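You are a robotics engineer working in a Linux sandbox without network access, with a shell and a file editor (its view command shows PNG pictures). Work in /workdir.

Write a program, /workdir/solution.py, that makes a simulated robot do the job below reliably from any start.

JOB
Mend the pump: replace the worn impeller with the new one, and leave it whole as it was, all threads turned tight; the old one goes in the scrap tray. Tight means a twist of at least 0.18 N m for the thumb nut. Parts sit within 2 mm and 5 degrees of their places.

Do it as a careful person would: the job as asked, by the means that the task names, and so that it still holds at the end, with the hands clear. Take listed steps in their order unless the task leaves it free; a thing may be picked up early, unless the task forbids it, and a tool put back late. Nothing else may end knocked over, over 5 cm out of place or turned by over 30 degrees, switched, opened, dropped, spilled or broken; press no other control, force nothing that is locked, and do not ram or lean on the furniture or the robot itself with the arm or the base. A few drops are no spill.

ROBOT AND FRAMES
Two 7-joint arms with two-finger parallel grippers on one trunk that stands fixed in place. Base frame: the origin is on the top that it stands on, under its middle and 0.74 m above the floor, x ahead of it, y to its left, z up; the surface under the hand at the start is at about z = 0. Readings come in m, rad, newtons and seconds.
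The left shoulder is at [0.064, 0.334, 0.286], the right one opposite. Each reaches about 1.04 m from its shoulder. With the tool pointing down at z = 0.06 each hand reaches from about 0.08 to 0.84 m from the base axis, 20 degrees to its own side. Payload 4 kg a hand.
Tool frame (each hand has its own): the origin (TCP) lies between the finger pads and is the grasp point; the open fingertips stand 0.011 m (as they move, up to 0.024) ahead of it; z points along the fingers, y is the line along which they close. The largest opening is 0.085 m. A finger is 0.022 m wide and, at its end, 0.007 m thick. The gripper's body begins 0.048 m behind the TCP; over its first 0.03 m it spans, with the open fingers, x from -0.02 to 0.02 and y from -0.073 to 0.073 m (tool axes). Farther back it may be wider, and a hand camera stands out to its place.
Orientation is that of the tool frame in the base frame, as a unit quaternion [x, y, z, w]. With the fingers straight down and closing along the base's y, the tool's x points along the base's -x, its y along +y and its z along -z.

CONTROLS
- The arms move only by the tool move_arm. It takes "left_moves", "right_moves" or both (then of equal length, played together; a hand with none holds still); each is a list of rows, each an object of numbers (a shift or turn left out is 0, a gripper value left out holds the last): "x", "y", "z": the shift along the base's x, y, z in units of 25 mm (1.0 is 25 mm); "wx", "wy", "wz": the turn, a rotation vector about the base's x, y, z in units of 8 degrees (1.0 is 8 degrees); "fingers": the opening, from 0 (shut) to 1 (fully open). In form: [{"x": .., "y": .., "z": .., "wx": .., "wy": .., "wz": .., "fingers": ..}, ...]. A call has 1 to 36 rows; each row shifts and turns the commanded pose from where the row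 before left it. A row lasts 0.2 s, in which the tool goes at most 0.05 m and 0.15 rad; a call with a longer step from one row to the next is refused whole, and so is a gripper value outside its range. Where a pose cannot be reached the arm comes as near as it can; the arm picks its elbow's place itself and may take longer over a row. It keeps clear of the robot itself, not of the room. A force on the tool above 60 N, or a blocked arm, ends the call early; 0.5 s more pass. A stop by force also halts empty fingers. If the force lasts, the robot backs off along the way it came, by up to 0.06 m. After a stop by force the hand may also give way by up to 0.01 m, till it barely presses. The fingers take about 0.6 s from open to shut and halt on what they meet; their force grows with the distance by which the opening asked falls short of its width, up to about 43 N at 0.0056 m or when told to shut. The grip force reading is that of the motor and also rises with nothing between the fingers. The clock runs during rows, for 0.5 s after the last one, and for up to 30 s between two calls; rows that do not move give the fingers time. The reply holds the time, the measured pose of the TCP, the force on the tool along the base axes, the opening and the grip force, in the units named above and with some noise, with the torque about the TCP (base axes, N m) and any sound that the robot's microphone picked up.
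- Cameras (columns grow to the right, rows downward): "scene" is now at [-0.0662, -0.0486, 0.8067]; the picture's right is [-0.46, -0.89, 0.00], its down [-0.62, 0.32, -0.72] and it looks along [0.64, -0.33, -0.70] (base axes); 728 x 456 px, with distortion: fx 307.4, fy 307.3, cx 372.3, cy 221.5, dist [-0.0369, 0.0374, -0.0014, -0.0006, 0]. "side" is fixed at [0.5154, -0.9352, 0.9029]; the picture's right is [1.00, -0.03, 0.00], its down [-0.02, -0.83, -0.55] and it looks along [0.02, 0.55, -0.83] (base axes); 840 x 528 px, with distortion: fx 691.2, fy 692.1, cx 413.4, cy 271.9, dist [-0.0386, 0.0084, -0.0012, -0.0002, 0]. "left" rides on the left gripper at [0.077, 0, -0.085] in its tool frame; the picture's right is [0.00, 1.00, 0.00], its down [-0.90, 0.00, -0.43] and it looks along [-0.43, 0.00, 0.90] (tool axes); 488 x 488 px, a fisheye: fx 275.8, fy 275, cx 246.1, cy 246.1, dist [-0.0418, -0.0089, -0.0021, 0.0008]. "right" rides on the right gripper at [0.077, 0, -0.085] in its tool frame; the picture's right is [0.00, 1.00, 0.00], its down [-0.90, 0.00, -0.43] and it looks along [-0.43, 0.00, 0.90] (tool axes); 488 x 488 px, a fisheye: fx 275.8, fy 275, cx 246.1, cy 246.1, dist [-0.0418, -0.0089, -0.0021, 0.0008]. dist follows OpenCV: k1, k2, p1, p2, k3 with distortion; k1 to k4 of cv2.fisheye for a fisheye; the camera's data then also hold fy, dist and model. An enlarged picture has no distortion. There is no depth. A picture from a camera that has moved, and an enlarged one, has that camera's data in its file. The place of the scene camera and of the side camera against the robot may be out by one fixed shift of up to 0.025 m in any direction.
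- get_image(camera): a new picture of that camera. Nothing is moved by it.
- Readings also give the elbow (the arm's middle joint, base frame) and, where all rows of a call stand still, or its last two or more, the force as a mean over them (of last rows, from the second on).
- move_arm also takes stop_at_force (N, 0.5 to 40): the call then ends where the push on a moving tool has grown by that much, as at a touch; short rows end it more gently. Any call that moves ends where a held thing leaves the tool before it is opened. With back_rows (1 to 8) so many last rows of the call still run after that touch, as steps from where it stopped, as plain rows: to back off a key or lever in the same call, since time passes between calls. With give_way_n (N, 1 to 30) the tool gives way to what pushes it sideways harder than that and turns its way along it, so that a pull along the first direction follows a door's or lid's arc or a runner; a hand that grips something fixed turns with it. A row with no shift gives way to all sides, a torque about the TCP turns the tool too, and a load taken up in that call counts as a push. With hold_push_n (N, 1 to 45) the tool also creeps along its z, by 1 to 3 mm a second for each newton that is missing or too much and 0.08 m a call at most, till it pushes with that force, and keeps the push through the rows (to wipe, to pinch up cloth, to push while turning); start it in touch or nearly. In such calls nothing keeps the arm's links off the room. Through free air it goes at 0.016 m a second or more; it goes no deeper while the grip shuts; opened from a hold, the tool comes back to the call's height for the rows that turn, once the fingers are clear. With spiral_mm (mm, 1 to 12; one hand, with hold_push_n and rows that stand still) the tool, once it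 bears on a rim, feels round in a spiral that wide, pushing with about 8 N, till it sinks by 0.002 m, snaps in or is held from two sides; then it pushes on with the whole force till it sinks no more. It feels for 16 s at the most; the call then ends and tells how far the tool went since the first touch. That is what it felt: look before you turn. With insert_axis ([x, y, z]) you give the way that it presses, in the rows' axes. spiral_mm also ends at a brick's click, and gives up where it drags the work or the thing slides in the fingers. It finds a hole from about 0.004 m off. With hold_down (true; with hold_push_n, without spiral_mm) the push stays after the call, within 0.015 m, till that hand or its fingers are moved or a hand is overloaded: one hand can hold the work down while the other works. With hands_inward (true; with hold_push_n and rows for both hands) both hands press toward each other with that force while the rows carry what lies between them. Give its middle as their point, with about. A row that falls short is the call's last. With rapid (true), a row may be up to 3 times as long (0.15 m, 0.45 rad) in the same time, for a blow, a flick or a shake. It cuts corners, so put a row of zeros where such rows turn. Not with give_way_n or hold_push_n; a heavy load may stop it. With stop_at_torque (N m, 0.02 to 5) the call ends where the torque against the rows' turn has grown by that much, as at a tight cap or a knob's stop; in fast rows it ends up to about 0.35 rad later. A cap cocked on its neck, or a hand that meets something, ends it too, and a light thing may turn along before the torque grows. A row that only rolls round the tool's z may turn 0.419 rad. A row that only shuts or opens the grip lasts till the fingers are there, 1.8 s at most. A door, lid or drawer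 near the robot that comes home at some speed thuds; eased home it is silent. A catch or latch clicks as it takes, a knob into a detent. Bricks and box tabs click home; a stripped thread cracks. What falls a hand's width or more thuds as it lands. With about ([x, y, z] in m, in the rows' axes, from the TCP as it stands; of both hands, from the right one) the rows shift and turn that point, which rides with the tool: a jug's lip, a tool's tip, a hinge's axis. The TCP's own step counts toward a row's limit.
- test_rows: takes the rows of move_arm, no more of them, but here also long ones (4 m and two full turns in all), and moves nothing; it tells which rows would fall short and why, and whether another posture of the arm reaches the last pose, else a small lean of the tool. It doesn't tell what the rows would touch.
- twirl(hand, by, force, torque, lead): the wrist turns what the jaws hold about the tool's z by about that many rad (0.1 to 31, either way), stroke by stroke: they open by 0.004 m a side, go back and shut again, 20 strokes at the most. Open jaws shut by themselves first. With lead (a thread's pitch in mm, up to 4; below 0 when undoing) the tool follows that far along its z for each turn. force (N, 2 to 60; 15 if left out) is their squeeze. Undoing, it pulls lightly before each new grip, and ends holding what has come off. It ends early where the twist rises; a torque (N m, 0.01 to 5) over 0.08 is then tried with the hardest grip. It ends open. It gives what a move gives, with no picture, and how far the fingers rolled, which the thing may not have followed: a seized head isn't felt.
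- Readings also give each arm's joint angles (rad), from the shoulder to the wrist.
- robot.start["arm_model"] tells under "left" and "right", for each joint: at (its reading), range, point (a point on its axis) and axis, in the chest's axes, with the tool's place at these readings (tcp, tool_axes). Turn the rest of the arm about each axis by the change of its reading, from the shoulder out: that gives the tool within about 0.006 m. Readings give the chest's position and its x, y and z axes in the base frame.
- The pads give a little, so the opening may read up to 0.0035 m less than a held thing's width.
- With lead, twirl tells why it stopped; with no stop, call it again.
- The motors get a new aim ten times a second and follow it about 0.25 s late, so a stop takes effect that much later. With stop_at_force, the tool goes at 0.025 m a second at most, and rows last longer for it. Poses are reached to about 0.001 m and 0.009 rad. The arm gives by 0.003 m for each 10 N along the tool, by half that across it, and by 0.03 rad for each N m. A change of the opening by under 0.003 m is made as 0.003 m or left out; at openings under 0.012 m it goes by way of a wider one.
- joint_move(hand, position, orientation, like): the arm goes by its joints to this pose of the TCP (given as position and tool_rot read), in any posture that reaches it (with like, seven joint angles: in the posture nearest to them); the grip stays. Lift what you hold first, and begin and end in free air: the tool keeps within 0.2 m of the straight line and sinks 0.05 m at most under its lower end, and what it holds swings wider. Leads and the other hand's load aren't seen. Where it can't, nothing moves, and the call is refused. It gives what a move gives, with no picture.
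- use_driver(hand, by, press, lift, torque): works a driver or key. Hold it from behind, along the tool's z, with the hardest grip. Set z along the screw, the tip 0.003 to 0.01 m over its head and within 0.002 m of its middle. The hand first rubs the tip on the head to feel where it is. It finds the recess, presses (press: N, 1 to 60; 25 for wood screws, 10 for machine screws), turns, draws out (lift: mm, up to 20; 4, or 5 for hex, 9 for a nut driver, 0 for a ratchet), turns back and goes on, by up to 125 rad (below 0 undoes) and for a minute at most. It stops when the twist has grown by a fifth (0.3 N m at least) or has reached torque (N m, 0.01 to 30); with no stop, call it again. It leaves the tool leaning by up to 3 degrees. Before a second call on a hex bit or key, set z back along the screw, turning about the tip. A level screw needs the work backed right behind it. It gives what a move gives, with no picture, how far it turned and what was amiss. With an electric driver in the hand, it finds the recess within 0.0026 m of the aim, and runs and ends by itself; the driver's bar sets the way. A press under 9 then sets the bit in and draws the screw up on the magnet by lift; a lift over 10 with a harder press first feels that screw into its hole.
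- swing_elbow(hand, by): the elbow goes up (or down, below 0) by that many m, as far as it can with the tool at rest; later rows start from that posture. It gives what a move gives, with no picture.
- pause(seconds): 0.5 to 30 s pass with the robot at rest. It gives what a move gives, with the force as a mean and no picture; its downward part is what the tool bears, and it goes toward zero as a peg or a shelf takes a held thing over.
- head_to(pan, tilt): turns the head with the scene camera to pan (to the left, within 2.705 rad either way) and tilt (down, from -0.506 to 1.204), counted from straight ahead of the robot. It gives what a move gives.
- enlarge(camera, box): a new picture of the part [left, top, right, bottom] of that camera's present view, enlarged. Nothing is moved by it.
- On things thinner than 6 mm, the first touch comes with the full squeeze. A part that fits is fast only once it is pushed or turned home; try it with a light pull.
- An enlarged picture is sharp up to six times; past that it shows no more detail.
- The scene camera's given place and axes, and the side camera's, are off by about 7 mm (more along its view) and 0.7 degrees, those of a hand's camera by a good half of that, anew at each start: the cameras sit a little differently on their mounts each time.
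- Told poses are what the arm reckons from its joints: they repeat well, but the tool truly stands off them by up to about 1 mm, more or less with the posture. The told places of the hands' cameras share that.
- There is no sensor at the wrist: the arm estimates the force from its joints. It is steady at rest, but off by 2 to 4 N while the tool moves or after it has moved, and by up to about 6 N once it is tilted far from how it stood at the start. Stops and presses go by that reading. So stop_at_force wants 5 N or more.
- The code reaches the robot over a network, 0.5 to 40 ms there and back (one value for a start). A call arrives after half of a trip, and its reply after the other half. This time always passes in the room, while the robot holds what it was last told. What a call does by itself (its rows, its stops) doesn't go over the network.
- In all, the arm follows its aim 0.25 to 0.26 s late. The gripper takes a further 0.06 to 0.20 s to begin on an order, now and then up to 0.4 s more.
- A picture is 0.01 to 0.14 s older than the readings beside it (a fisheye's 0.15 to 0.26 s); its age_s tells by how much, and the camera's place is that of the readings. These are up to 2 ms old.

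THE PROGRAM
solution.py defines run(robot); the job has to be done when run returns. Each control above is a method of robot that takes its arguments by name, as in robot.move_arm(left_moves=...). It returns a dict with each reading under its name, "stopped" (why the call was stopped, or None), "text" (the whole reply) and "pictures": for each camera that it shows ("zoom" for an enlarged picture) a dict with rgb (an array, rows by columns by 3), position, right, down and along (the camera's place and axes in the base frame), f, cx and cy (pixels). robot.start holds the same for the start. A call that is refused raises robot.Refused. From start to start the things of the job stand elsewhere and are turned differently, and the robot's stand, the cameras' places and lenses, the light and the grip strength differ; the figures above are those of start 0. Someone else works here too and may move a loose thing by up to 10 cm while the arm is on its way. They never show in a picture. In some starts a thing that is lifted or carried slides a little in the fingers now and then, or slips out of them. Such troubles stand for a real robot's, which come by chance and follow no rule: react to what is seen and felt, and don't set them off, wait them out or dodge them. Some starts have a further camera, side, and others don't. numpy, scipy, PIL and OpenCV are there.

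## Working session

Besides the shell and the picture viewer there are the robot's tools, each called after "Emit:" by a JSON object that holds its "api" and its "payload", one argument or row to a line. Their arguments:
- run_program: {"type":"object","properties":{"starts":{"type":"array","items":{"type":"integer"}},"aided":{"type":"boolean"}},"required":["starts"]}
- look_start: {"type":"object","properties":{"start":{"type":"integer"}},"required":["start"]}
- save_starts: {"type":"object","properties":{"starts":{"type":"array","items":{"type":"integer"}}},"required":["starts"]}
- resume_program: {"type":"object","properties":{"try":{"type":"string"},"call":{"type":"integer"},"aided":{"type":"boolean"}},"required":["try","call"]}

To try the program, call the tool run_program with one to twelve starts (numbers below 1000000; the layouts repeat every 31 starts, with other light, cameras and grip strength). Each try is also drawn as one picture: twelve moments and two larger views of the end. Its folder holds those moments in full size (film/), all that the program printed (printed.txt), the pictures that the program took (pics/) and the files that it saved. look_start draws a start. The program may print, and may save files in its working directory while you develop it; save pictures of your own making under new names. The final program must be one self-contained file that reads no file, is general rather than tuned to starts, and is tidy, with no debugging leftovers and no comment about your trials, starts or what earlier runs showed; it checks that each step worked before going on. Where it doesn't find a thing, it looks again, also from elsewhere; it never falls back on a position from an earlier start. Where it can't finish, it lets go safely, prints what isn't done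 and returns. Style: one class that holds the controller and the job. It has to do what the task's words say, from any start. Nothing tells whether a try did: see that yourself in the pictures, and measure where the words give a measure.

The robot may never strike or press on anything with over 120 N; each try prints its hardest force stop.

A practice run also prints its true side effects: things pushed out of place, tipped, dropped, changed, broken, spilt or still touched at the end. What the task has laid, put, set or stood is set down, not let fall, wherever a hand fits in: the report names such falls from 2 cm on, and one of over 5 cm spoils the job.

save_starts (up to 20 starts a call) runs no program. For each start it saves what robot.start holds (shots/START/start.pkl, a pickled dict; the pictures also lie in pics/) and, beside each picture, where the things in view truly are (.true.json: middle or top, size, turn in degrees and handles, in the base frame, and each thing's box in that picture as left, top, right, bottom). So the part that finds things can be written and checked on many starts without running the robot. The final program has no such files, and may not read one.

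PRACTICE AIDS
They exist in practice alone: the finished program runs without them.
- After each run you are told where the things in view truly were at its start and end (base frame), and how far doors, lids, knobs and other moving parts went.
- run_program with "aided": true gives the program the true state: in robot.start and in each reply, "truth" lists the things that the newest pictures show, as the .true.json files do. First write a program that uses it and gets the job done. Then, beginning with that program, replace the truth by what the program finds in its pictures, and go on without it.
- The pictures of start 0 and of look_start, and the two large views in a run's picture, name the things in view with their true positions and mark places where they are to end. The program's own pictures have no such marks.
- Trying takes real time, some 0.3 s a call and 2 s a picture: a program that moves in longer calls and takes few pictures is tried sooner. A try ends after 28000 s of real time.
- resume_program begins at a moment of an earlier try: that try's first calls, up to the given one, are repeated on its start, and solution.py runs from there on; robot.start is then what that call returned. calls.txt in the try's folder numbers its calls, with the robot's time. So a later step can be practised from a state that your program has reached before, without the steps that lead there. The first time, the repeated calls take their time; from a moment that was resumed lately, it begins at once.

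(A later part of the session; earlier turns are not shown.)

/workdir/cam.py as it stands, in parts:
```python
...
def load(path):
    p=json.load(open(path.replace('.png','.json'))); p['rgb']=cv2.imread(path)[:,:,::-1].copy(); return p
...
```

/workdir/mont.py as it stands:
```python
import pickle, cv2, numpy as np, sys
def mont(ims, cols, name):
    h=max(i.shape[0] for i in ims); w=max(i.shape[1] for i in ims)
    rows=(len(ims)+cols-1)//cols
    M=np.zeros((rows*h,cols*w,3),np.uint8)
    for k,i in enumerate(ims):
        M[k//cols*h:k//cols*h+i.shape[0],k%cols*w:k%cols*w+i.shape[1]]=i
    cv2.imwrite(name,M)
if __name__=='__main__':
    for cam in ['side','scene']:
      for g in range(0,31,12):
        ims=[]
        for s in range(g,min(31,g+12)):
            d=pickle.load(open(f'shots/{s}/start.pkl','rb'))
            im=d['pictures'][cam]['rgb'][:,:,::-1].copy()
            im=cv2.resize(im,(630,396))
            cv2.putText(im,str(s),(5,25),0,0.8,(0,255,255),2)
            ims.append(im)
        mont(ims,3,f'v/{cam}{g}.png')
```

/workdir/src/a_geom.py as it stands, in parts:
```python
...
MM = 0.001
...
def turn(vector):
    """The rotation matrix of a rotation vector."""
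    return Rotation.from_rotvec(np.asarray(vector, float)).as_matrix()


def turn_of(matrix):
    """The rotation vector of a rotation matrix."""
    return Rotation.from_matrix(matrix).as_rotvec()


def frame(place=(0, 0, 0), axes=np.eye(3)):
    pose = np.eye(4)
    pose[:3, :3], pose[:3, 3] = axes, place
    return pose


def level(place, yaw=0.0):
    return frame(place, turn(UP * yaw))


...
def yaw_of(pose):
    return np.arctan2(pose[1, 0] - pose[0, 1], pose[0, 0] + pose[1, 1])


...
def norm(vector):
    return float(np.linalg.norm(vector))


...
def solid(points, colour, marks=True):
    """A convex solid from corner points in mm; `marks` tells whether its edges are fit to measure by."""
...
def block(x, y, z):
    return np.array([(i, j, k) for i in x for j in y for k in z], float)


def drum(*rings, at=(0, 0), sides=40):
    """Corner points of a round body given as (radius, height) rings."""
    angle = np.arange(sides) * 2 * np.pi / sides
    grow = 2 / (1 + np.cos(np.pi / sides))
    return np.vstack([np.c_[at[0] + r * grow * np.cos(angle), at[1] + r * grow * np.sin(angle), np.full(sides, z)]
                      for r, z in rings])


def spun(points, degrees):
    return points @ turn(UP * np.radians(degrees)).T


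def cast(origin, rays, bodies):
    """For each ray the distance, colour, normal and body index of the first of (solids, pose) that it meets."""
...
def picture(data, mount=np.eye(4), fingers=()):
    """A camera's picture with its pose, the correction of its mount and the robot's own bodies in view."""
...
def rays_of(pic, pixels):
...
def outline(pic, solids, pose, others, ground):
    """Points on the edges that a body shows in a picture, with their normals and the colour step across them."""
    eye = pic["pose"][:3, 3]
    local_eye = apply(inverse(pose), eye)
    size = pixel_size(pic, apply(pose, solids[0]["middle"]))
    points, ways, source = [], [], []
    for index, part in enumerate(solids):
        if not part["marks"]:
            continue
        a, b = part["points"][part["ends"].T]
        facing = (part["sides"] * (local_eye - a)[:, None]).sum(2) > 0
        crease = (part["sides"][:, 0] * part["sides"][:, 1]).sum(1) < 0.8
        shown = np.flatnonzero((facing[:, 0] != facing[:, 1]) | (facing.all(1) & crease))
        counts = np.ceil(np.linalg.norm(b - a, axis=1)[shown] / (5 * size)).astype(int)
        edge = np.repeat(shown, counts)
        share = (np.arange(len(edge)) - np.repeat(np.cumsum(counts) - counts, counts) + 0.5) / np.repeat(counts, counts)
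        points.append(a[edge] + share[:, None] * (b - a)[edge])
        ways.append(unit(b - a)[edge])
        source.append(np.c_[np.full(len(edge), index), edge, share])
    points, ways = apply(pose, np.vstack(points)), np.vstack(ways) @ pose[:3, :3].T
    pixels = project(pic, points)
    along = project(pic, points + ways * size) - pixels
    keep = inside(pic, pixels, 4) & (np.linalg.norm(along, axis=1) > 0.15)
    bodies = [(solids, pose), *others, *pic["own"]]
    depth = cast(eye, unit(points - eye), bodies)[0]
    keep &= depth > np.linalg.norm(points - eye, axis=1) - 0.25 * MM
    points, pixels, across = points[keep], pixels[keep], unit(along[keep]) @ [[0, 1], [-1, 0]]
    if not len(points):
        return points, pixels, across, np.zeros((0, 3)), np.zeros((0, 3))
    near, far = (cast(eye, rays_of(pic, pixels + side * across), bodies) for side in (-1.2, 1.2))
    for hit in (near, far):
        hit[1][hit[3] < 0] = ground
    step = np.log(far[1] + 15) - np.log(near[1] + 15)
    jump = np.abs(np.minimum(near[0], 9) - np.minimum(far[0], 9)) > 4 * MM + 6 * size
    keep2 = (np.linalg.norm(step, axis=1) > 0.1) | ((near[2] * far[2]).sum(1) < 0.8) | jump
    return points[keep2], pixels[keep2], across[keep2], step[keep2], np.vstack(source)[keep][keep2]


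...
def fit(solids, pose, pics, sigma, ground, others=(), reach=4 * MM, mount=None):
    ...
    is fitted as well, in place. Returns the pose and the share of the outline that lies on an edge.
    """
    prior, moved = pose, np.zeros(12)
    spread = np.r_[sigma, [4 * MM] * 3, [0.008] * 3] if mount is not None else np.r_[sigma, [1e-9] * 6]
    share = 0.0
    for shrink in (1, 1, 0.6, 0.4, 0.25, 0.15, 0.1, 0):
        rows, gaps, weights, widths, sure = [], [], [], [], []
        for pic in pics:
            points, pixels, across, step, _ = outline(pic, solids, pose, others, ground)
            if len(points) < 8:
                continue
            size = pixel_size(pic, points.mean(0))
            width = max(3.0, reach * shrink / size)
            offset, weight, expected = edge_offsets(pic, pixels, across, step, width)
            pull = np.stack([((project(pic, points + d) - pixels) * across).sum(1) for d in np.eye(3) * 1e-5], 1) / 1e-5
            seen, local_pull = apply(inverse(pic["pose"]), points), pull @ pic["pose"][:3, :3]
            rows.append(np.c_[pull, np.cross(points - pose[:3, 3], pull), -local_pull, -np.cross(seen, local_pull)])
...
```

View /workdir/v/m.png

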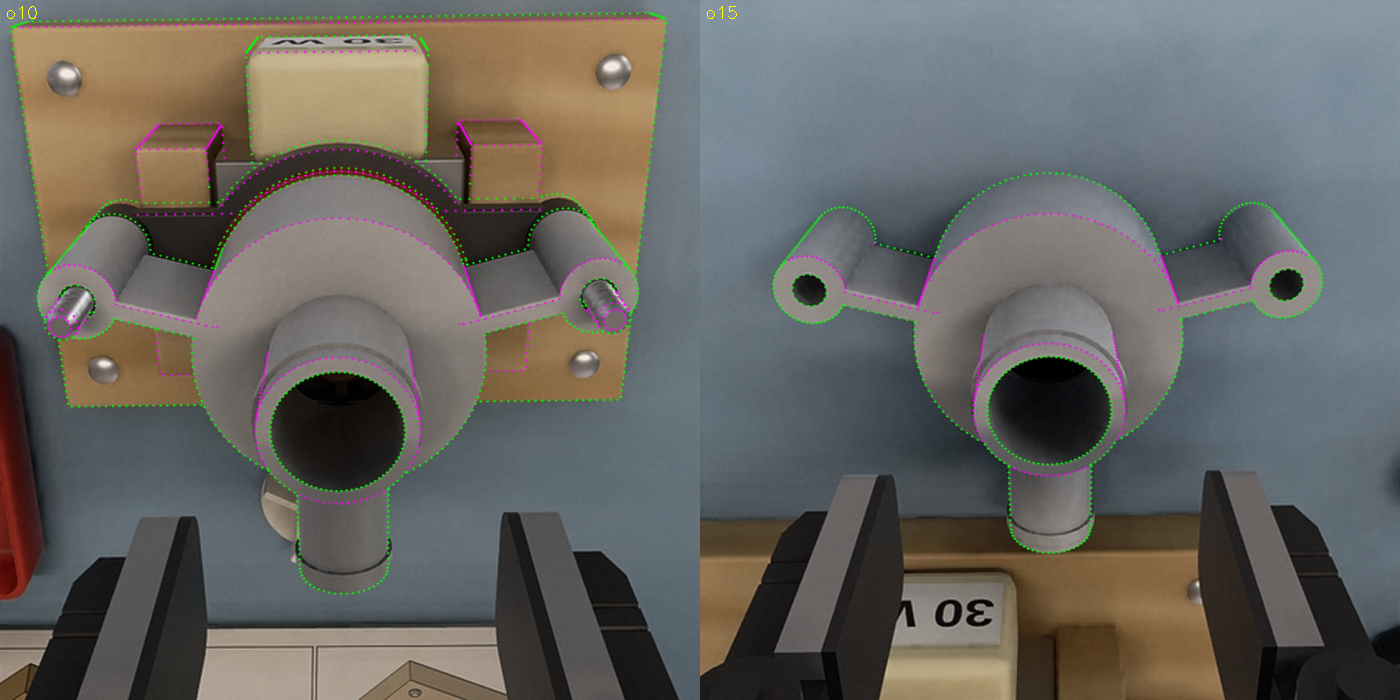

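```bash
cd /workdir; python3 - <<'E'
import pickle,json,glob,numpy as np,cv2
from mont import mont
ims=[]
for s in range(31):
    d=pickle.load(open(f'shots/{s}/start.pkl','rb'))
    h='left' if s==2 else 'right'
    T={}
    for f in glob.glob(f'shots/{s}/pics/*.true.json'):
        for t in json.load(open(f))['things']:
            T.setdefault(t['name'],t)
    print(s,np.round(d[h+'_position'],2),'side' in d['pictures'],np.round(d['head pan, tilt'],2),[(k[:4],v.get('centre')[:2],v.get('yaw')) for k,v in sorted(T.items()) if k in('pump gasket','new impeller','scrap tray') and 'centre' in v])
    im=d['pictures'][h]['rgb'][:,:,::-1].copy(); im=cv2.resize(im,(300,300),interpolation=cv2.INTER_AREA)
    cv2.putText(im,str(s),(5,20),0,.6,(0,255,255),2); ims.append(im)
mont(ims[1:31],6,'v/m.png')
print([k for k in d])
E
```

```text
0 [ 0.43 -0.45  0.36] True [-0.48  0.77] [('new ', [0.598, -0.39], 108.0), ('pump', [0.523, -0.453], -45.0)]
1 [ 0.41 -0.47  0.41] True [-0.78  0.84] [('new ', [0.363, -0.352], -104.0), ('pump', [0.523, -0.453], -45.0)]
2 [0.41 0.44 0.32] True [0.88 0.92] [('new ', [0.412, 0.385], -32.0), ('pump', [0.524, 0.523], 45.0)]
3 [ 0.39 -0.44  0.41] True [-0.77  0.72] [('new ', [0.398, -0.325], -112.0), ('pump', [0.523, -0.453], -45.0)]
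4 [ 0.38 -0.5   0.32] True [-0.87  0.85] [('new ', [0.501, -0.319], 19.0), ('pump', [0.558, -0.489], -45.0)]
5 [ 0.44 -0.45  0.33] True [-0.23  0.72] [('new ', [0.426, -0.441], -117.0), ('pump', [0.558, -0.418], -45.0)]
6 [ 0.42 -0.6   0.32] True [-0.74  0.82] [('new ', [0.651, -0.296], 25.0), ('pump', [0.558, -0.418], -45.0)]
7 [ 0.31 -0.34  0.42] True [-0.78  0.76] [('new ', [0.459, -0.293], 173.0), ('pump', [0.558, -0.418], -45.0)]
8 [ 0.43 -0.46  0.39] True [-0.21  0.75] [('new ', [0.536, -0.585], -92.0), ('pump', [0.558, -0.418], -45.0)]
9 [ 0.37 -0.51  0.4 ] True [-0.76  0.95] [('new ', [0.426, -0.345], 101.0), ('pump', [0.523, -0.453], -45.0)]
10 [ 0.38 -0.57  0.35] True [-0.43  0.75] [('new ', [0.316, -0.423], -43.0), ('pump', [0.558, -0.489], -45.0)]
11 [ 0.38 -0.48  0.32] True [-0.91  0.87] [('new ', [0.381, -0.293], 89.0), ('pump', [0.523, -0.453], -45.0)]
12 [ 0.36 -0.52  0.35] True [-0.4   0.71] [('new ', [0.533, -0.564], -157.0), ('pump', [0.558, -0.418], -45.0)]
13 [ 0.33 -0.43  0.42] True [-0.49  0.79] [('new ', [0.441, -0.42], 101.0), ('pump', [0.593, -0.453], -45.0)]
14 [ 0.4  -0.48  0.38] True [-0.73  1.03] [('new ', [0.466, -0.276], 162.0), ('pump', [0.523, -0.453], -45.0)]
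15 [ 0.37 -0.52  0.42] True [-0.65  0.76] [('new ', [0.423, -0.447], 152.0), ('pump', [0.593, -0.453], -45.0)]
16 [ 0.41 -0.47  0.38] True [-0.7   0.89] [('new ', [0.559, -0.35], 58.0), ('pump', [0.523, -0.453], -45.0)]
17 [ 0.43 -0.45  0.35] True [-0.66  0.62] [('new ', [0.416, -0.405], 67.0), ('pump', [0.558, -0.418], -45.0)]
18 [ 0.42 -0.47  0.38] True [-0.48  0.71] [('new ', [0.623, -0.388], 108.0), ('pump', [0.558, -0.489], -45.0)]
19 [ 0.39 -0.49  0.41] True [-0.38  0.86] [('new ', [0.453, -0.474], 72.0), ('pump', [0.558, -0.418], -45.0)]
20 [ 0.39 -0.49  0.32] True [-0.48  0.86] [('new ', [0.43, -0.472], -157.0), ('pump', [0.558, -0.418], -45.0)]
21 [ 0.31 -0.45  0.41] True [-0.55  0.86] [('new ', [0.308, -0.404], -72.0), ('pump', [0.523, -0.453], -45.0)]
22 [ 0.4  -0.44  0.32] True [-0.46  0.65] [('new ', [0.356, -0.464], -15.0), ('pump', [0.523, -0.453], -45.0)]
23 [ 0.4  -0.53  0.41] True [-0.63  0.74] [('new ', [0.52, -0.627], 177.0), ('pump', [0.523, -0.453], -45.0)]
24 [ 0.31 -0.45  0.42] True [-0.5   0.78] [('new ', [0.551, -0.313], -167.0), ('pump', [0.593, -0.453], -45.0)]
25 [ 0.47 -0.55  0.34] True [-1.01  0.98] [('new ', [0.369, -0.437], -100.0), ('pump', [0.523, -0.453], -45.0)]
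26 [ 0.38 -0.45  0.32] True [-0.26  0.9 ] [('new ', [0.416, -0.371], 134.0), ('pump', [0.593, -0.453], -45.0)]
27 [ 0.34 -0.52  0.4 ] True [-0.58  0.82] [('new ', [0.445, -0.297], -64.0), ('pump', [0.593, -0.453], -45.0)]
28 [ 0.36 -0.55  0.38] True [-0.66  0.62] [('new ', [0.626, -0.503], -139.0), ('pump', [0.487, -0.489], -45.0)]
29 [ 0.45 -0.56  0.32] True [-0.86  0.76] [('new ', [0.344, -0.434], -15.0), ('pump', [0.523, -0.524], -45.0)]
30 [ 0.44 -0.45  0.32] True [-0.31  0.73] [('new ', [0.421, -0.298], 50.0), ('pump', [0.523, -0.453], -45.0)]
['stopped', 'text', 't', 'left_position', 'left_tool_rot', 'left_ft_force', 'left_wrist_torque', 'left_gripper_width', 'left_finger_force', 'left_joint angles', 'left_elbow', 'right_position', 'right_tool_rot', 'right_ft_force', 'right_wrist_torque', 'right_gripper_width', 'right_finger_force', 'right_joint angles', 'right_elbow', 'chest position', 'chest axes', 'head pan, tilt', 'pictures', 'arm_model']
```

View /workdir/v/m.png

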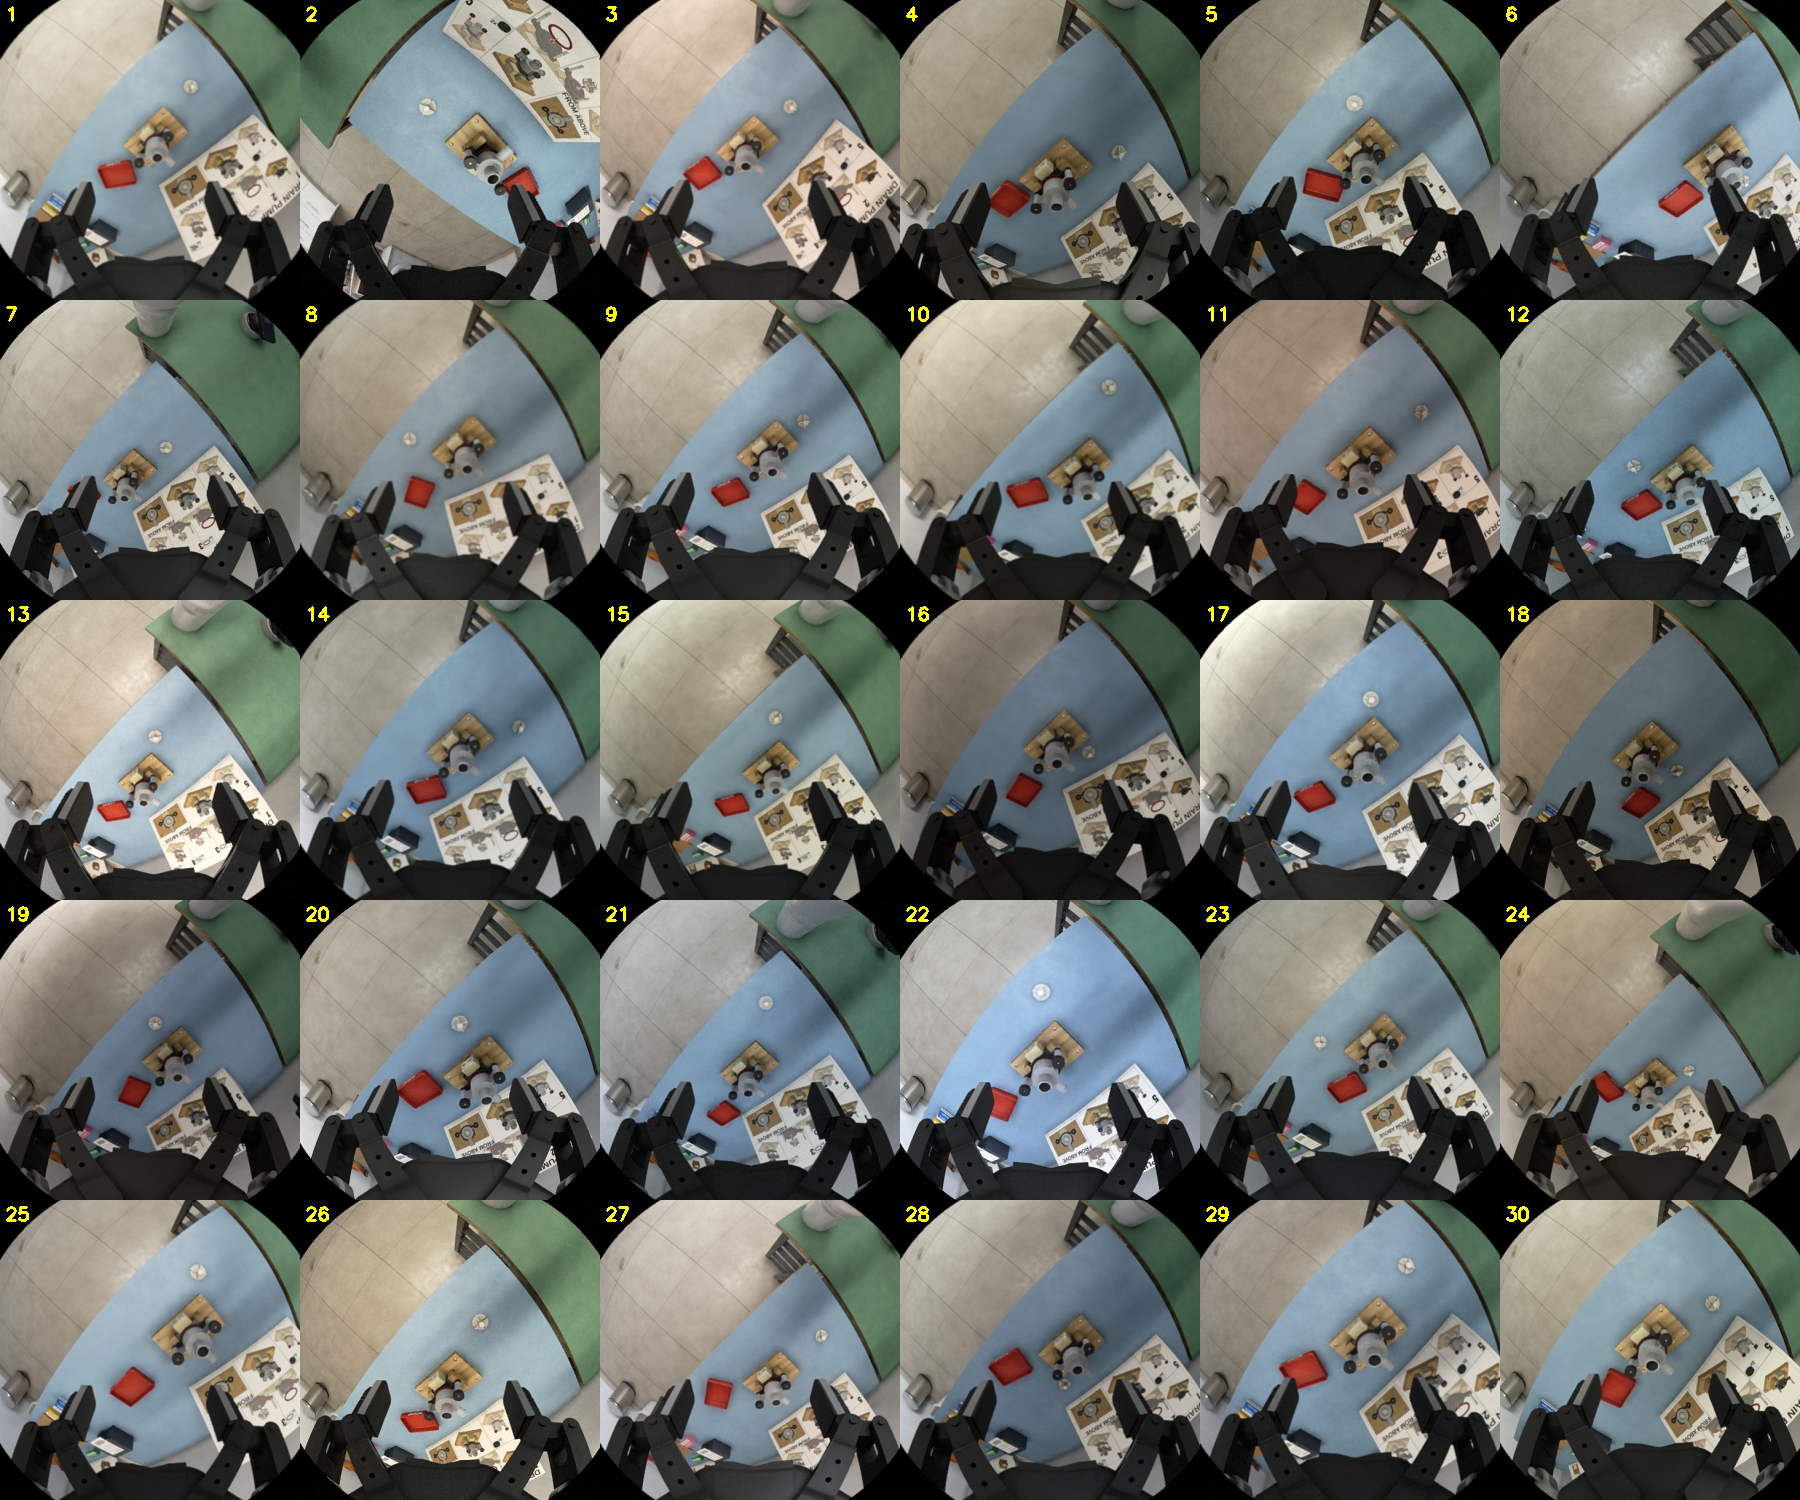

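```bash
cd /workdir; python3 - <<'E'
import re
s=open('src/a_geom.py').read()
s=s.replace('''    points, ways, source = [], [], []
    for index, part in enumerate(solids):
''','''    points, ways = [], []
    for part in solids:
''').replace('''        source.append(np.c_[np.full(len(edge), index), edge, share])
''','').replace('''np.zeros((0, 3)), np.zeros((0, 3))''','np.zeros((0, 3))').replace('''    keep2 = (np''','    keep = (np').replace('''points[keep2], pixels[keep2], across[keep2], step[keep2], np.vstack(source)[keep][keep2]''','points[keep], pixels[keep], across[keep], step[keep]').replace('step, _ = outline','step = outline')
import shutil; shutil.copy('src/a_geom.py','a_geom_dimfit.py')
open('src/a_geom.py','w').write(s)
E
cat > src/b_parts.py <<'E'


# ---------------------------------------------------------------- the things of the job (mm)
# The pump's frame has its origin on the table under the shaft, x along the board and y along the outlet.

WOOD, BLACK, GREY, RED = (170, 128, 78), (48, 45, 44), (145, 145, 148), (150, 32, 24)
CREAM, BROWN, STEEL, HOLE = (185, 175, 155), (120, 72, 34), (160, 156, 152), (22, 20, 20)
STUDS = ((-50, -14), (50, -14))


def pump_solids():
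    parts = [solid(block((-85, 85), (-55, 55), (0, 16)), WOOD),
             solid(block((-21, 21), (-52, -20), (18, 51)), (190, 175, 130)),
             solid(block((-32, 32), (-22, 22), (16, 50)), (80, 76, 76), marks=False),
             solid(drum((34, 62), (34, 72)), BLACK),
             solid(drum((30, 72), (30, 75)), RED),
             solid(drum((26, 74), (26, 75.05)), HOLE),
             solid(drum((25, 74), (25, 79)), BLACK, marks=False),
             solid(drum((6, 78), (6, 80), sides=20), STEEL),
             solid(drum((2.5, 78), (2.5, 93.2), (1.7, 94), sides=16), STEEL)]
    for x, y in STUDS:
        parts += [solid(block((0.64 * x, 0.98 * x), (-30, 30), (16, 49)), WOOD),
                  solid(block((0, x), (y - 6.8, y + 6.8), (64, 73)), BLACK),
                  solid(drum((7.5, 64), (7.5, 75), at=(x, y), sides=20), BLACK),
                  solid(drum((3, 74), (3, 122), (2, 123), at=(x, y), sides=16), STEEL)]
    return parts


def housing_solids():
    parts = [solid(drum((29.1, 0), (29.1, 34)), GREY),
             solid(drum((14, 30), (14, 64)), GREY),
             solid(drum((11.5, 60), (11.5, 64.05)), HOLE),
             solid(drum((10.5, 20), (10.5, 61), at=(0, -17), sides=24) @ turn([-np.pi / 2, 0, 0]).T, GREY)]
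    for x, y in STUDS:
        parts += [solid(drum((7.5, 0), (7.5, 34), at=(x, y), sides=24), GREY),
                  solid(drum((3.5, 30), (3.5, 34.05), at=(x, y), sides=16), HOLE),
                  solid(spun(block((0.5 * x, 0.94 * x), (-1.5, 1.5), (2, 33)), -0.3 * x), GREY)]
    return parts


def nut_solids():
    ridge = np.vstack([spun(block((-r, r), (0,), (0, 14)), angle) for r, angle in ((12.1, -15), (13, 0), (12.1, 15))])
    return ([solid(spun(ridge, angle), BLACK) for angle in range(0, 180, 30)]
            + [solid(drum((3.2, 1), (3.2, 14.05), sides=12), HOLE)])


def impeller_solids(colour):
    return ([solid(drum((20, 0), (20, 3)), colour), solid(drum((7, 1), (7, 25), sides=24), colour)]
            + [solid(spun(block((-20, 20), (-1.2, 1.2), (1, 14.4)), angle), colour) for angle in (0, 90)])


def tray_solids():
    walls = [block((-56, 56), (41.5, 44.5), (0, 25)), block((56.5, 59.5), (-41, 41), (0, 25))]
    return ([solid(block((-57, 57), (-42, 42), (0, 4)), RED, marks=False)]
            + [solid(spun(wall, angle), RED) for wall in walls for angle in (0, 180)])


def finger_reach(width):
    """How far the fingertips stand ahead of the TCP at this opening."""
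    return 0.024 - 0.013 * (width / 0.085) ** 2


def gripper_solids(width):
    """The gripper with its camera and wrist, in the tool frame."""
    half, tip = width / 2 / MM, finger_reach(width) / MM
    pad = block((-11.3, 11.3), (half, half + 7.8), (tip - 38, tip + 0.3))
    link = np.vstack([block((-8, 8), (half + 5, half + 13), (tip - 22,)),
                      block((-15, 15), (half + 1, half + 30), (tip - 48,)),
                      block((-15, 15), (40, 58 + 0.35 * half), (-80,))])
    knuckle = np.vstack([block((-20, 20), (half + 1, half + 14), (tip - 41,)), block((-20, 20), (5, 20), (-80,))])
    shapes = [spun(shape, angle) for shape in (pad, link, knuckle) for angle in (0, 180)]
    shapes += [np.vstack([block((-20, 20), (-38, 38), (-66,)), drum((40, -110), (48, -300), sides=12)]),
               block((40, 105), (-22, 22), (-125, -89)), block((-65, 85), (-45, 45), (-185, -130))]
    return [solid(shape, BLACK, marks=False) for shape in shapes]
E
cat > dev.py <<'E'
import sys,json,pickle,glob,time
for f in sorted(glob.glob('/workdir/src/[a-c]_*.py')): exec(compile(open(f).read(),f,'exec'))
from mont import mont
def loadpng(path):
    p=json.load(open(path.replace('.png','.json'))); p['rgb']=cv2.imread(path)[:,:,::-1].copy(); return p
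TABLE=np.array([110,132,152.])
def overlay(pic,bodies,scale=2,others=()):
    im=cv2.resize(pic['rgb'][:,:,::-1].astype(np.uint8),None,fx=scale,fy=scale,interpolation=cv2.INTER_CUBIC)
    for i,(s,p) in enumerate(bodies):
        pts,px,ac,step=outline(pic,s,p,[b for j,b in enumerate(bodies) if j!=i]+list(others),TABLE)
        for q,st in zip(px,step):
            cv2.circle(im,tuple(np.round(((q+.5)*scale-.5)*8).astype(int)),8,(0,255,0) if norm(st)>.25 else (255,0,255),-1,cv2.LINE_AA,3)
    return im
def silhouette(pic,bodies,im=None,gamma=.6):
    h,w=pic['rgb'].shape[:2]
    px=np.indices((w,h)).T.reshape(-1,2).astype(float)
    d,c,n,o=cast(pic['pose'][:3,3],rays_of(pic,px),bodies)
    m=(o>=0).reshape(h,w).astype(np.uint8)
    if im is None: im=(255*(pic['rgb'][:,:,::-1]/255)**gamma).astype(np.uint8).copy()
    im[(cv2.dilate(m,np.ones((3,3)))-m)>0]=(0,255,255)
    return im
E
python3 - <<'E'
exec(open('/workdir/dev.py').read())
D=pickle.load(open('runs/013_start0/data.pkl','rb'))
print([(i,d['tag'],round(d['w'],3)) for i,d in enumerate(D)])
M=frame(np.array([1,-1.4,-3])*MM,turn(np.radians([-.3,-.2,.8])))
ims=[]
for i in (1,14,18,12,16,19,20,21,13,17,22):
    d=D[i]; tool=frame(d['tcp'],d['R'])
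    pic=picture(d,M if i not in(13,17,22) else frame(np.array([-4.3,17.3,-13.4])*MM,turn(np.array([2.44,6.08,-2.5])*2e-3)))
    im=silhouette(pic,[(gripper_solids(d['w']),tool)])
    if im.shape[1]>488: x=(im.shape[1]-488)//2; im=im[:488,x:x+488]
    ims.append(cv2.resize(im,(420,420),interpolation=cv2.INTER_AREA))
mont(ims,4,'v/m.png')
E
```

```text
[(0, 'pump', 0.085), (1, 'wide', 0.085), (2, 'pump', 0.085), (3, 'imp', 0.085), (4, 'tray', 0.085), (5, 'pump', 0.085), (6, 'imp', 0.085), (7, 'pump', 0.085), (8, 'pump', 0.085), (9, 'wide', 0.085), (10, 'tray', 0.085), (11, 'pump', 0.085), (12, 'fing', 0.085), (13, 'grip', 0.085), (14, 'wide', 0.085), (15, 'fing', 0.06), (16, 'fing', 0.041), (17, 'grip', 0.041), (18, 'wide', 0.041), (19, 'fing', 0.026), (20, 'fing', 0.014), (21, 'fing', 0.0), (22, 'grip', 0.04)]
```

View /workdir/v/m.png

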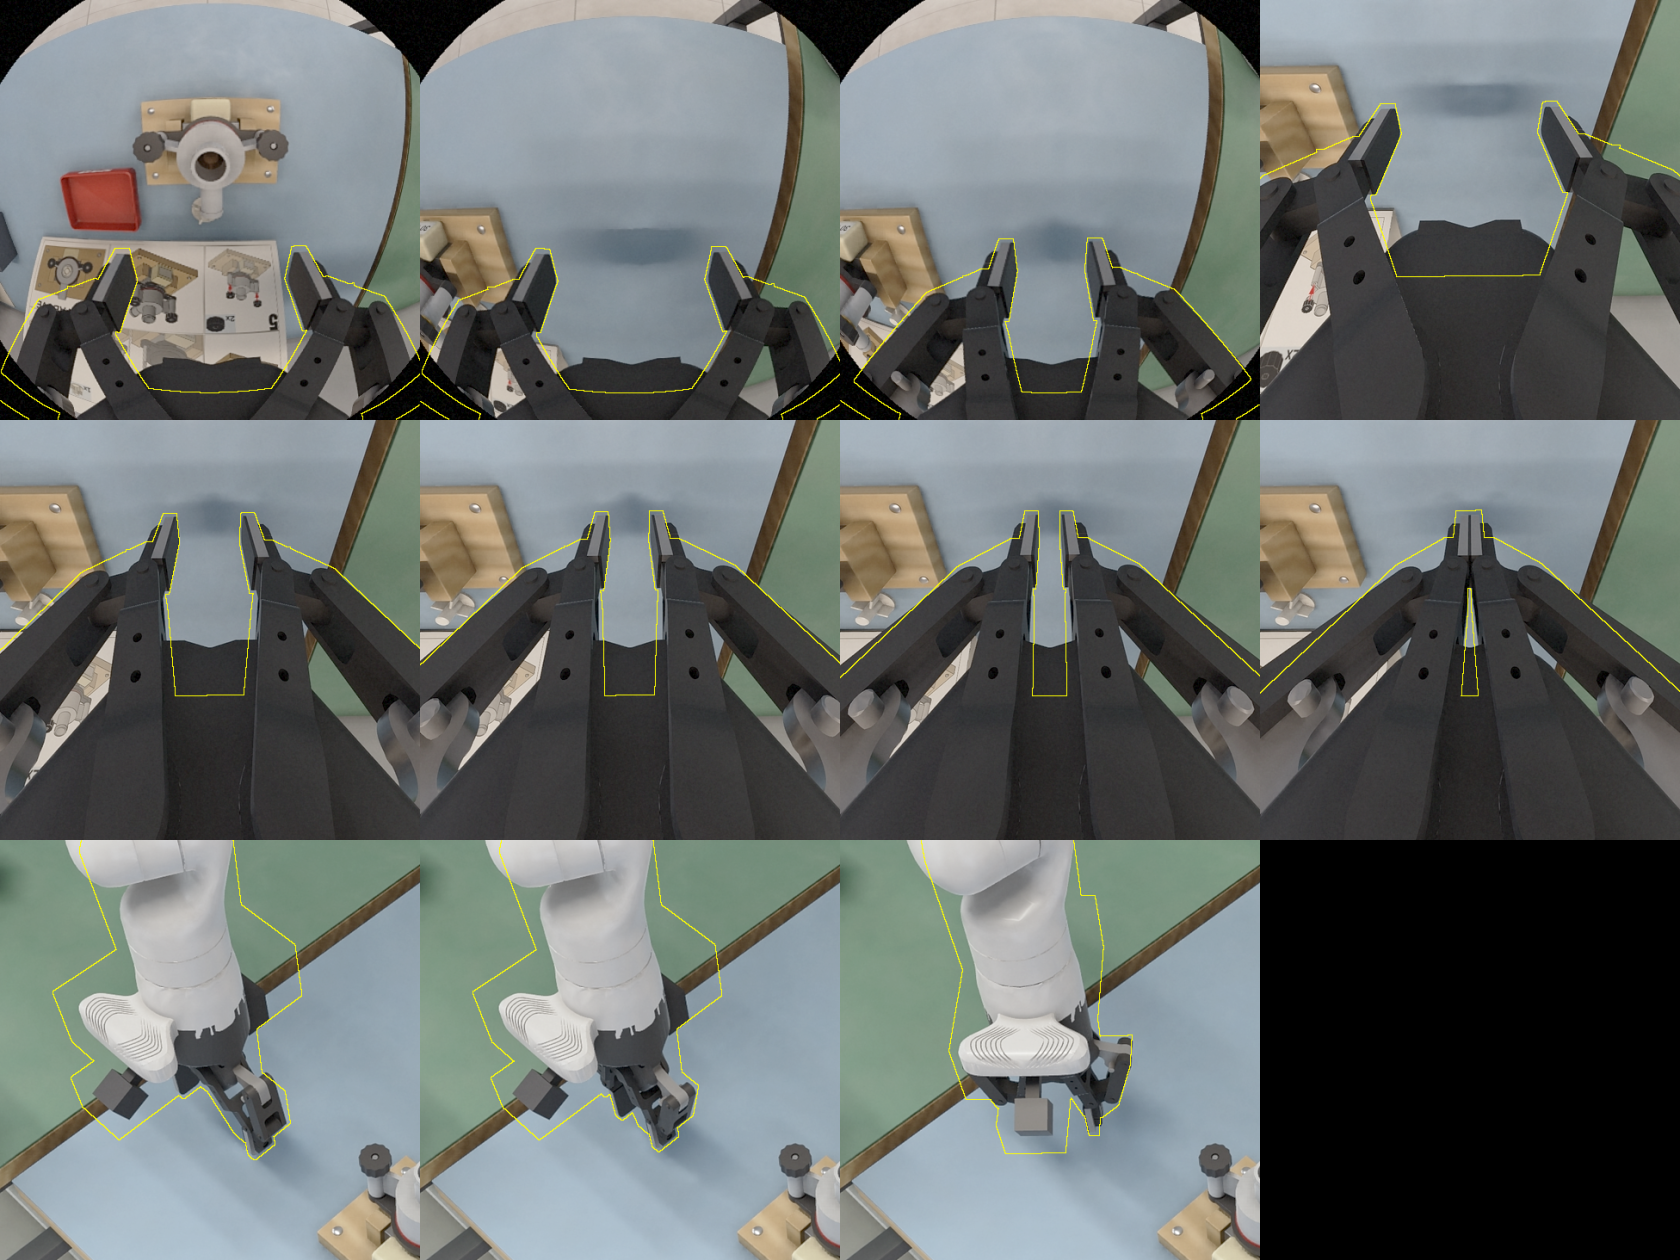

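```bash
cd /workdir; python3 - <<'E'
s=open('src/b_parts.py').read()
s=s.replace("block((-20, 20), (-38, 38), (-66,))","block((-20, 20), (-38, 38), (-48,))").replace("block((-8, 8), (half + 5, half + 13), (tip - 22,))","block((-8, 8), (half + 5, half + 11), (tip - 12,))")
open('src/b_parts.py','w').write(s)
E
python3 - <<'E'
exec(open('/workdir/dev.py').read())
D=pickle.load(open('runs/013_start0/data.pkl','rb'))
def moved(solids,off): 
    return [solid(p['points']/MM+off,p['colour'],p['marks']) for p in solids]
whole=pump_solids()+moved(housing_solids(),[0,0,75])+sum([moved([solid(drum((12.6,0),(12.6,14),sides=24),BLACK)],[x,y,109]) for x,y in STUDS],[])
rng=np.random.default_rng(0)
for idx in ((0,2,5,7),(0,2,5,7),(0,2,5,7),(0,5),(2,7),(0,2,5,7,8,11)):
  for zs in (.3*MM,):
    mount=np.eye(4)
    pics=[picture(D[i],mount,[(gripper_solids(D[i]['w']),frame(D[i]['tcp'],D[i]['R']))]) for i in idx]
    P=level([.52326+rng.normal()*.003,-.45255+rng.normal()*.003,0],np.radians(-45+rng.normal()*2))
    t=time.time()
    P,sh=fit(whole,P,pics,[.01,.01,zs,1e-4,1e-4,.1],TABLE,reach=8*MM,mount=mount)
    print(idx,(P[:3,3]/MM).round(2),np.degrees(yaw_of(P)).round(2),round(sh,2),(mount[:3,3]/MM).round(2),np.degrees(turn_of(mount[:3,:3])).round(2),round(time.time()-t,1))
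mont([overlay(p,[(whole,P)],1.4) for p in pics[:2]],2,'v/m.png')
import collections
c=collections.Counter()
for s in range(31):
    for f in glob.glob(f'shots/{s}/pics/*.true.json'):
        for t in json.load(open(f))['things']:
            if 'centre' in t and t['name'] in('pump gasket','new impeller','thumb nut','pump housing'): c[(t['name'],t['centre'][2],tuple(t['size']) if t['name'] in('pump gasket',) else 0)]+=1
print(c)
E
```

```text
(0, 2, 5, 7) [ 522.93 -452.5     0.  ] -44.89 0.75 [ 0.91 -1.56 -1.4 ] [-0.26 -0.16  0.65] 0.6
(0, 2, 5, 7) [ 522.93 -452.5     0.  ] -44.89 0.75 [ 0.91 -1.56 -1.4 ] [-0.26 -0.16  0.65] 0.6
(0, 2, 5, 7) [ 522.93 -452.5     0.  ] -44.89 0.75 [ 0.91 -1.56 -1.4 ] [-0.26 -0.16  0.66] 0.5
(0, 5) [ 523.05 -452.4    -0.  ] -44.21 0.78 [ 0.39 -1.89 -1.53] [-0.33  0.13  0.06] 0.3
(2, 7) [ 522.74 -452.65   -0.  ] -44.23 0.75 [ 0.2  -1.59 -1.18] [-0.27  0.1   0.05] 0.3
(0, 2, 5, 7, 8, 11) [ 522.94 -452.52    0.  ] -44.93 0.77 [ 0.91 -1.82 -1.35] [-0.33 -0.17  0.71] 0.8
Counter({('thumb nut', 0.116, 0): 248, ('pump gasket', 0.074, (0.06, 0.06, 0.003)): 124, ('pump housing', 0.107, 0): 124, ('new impeller', 0.013, 0): 124})
```

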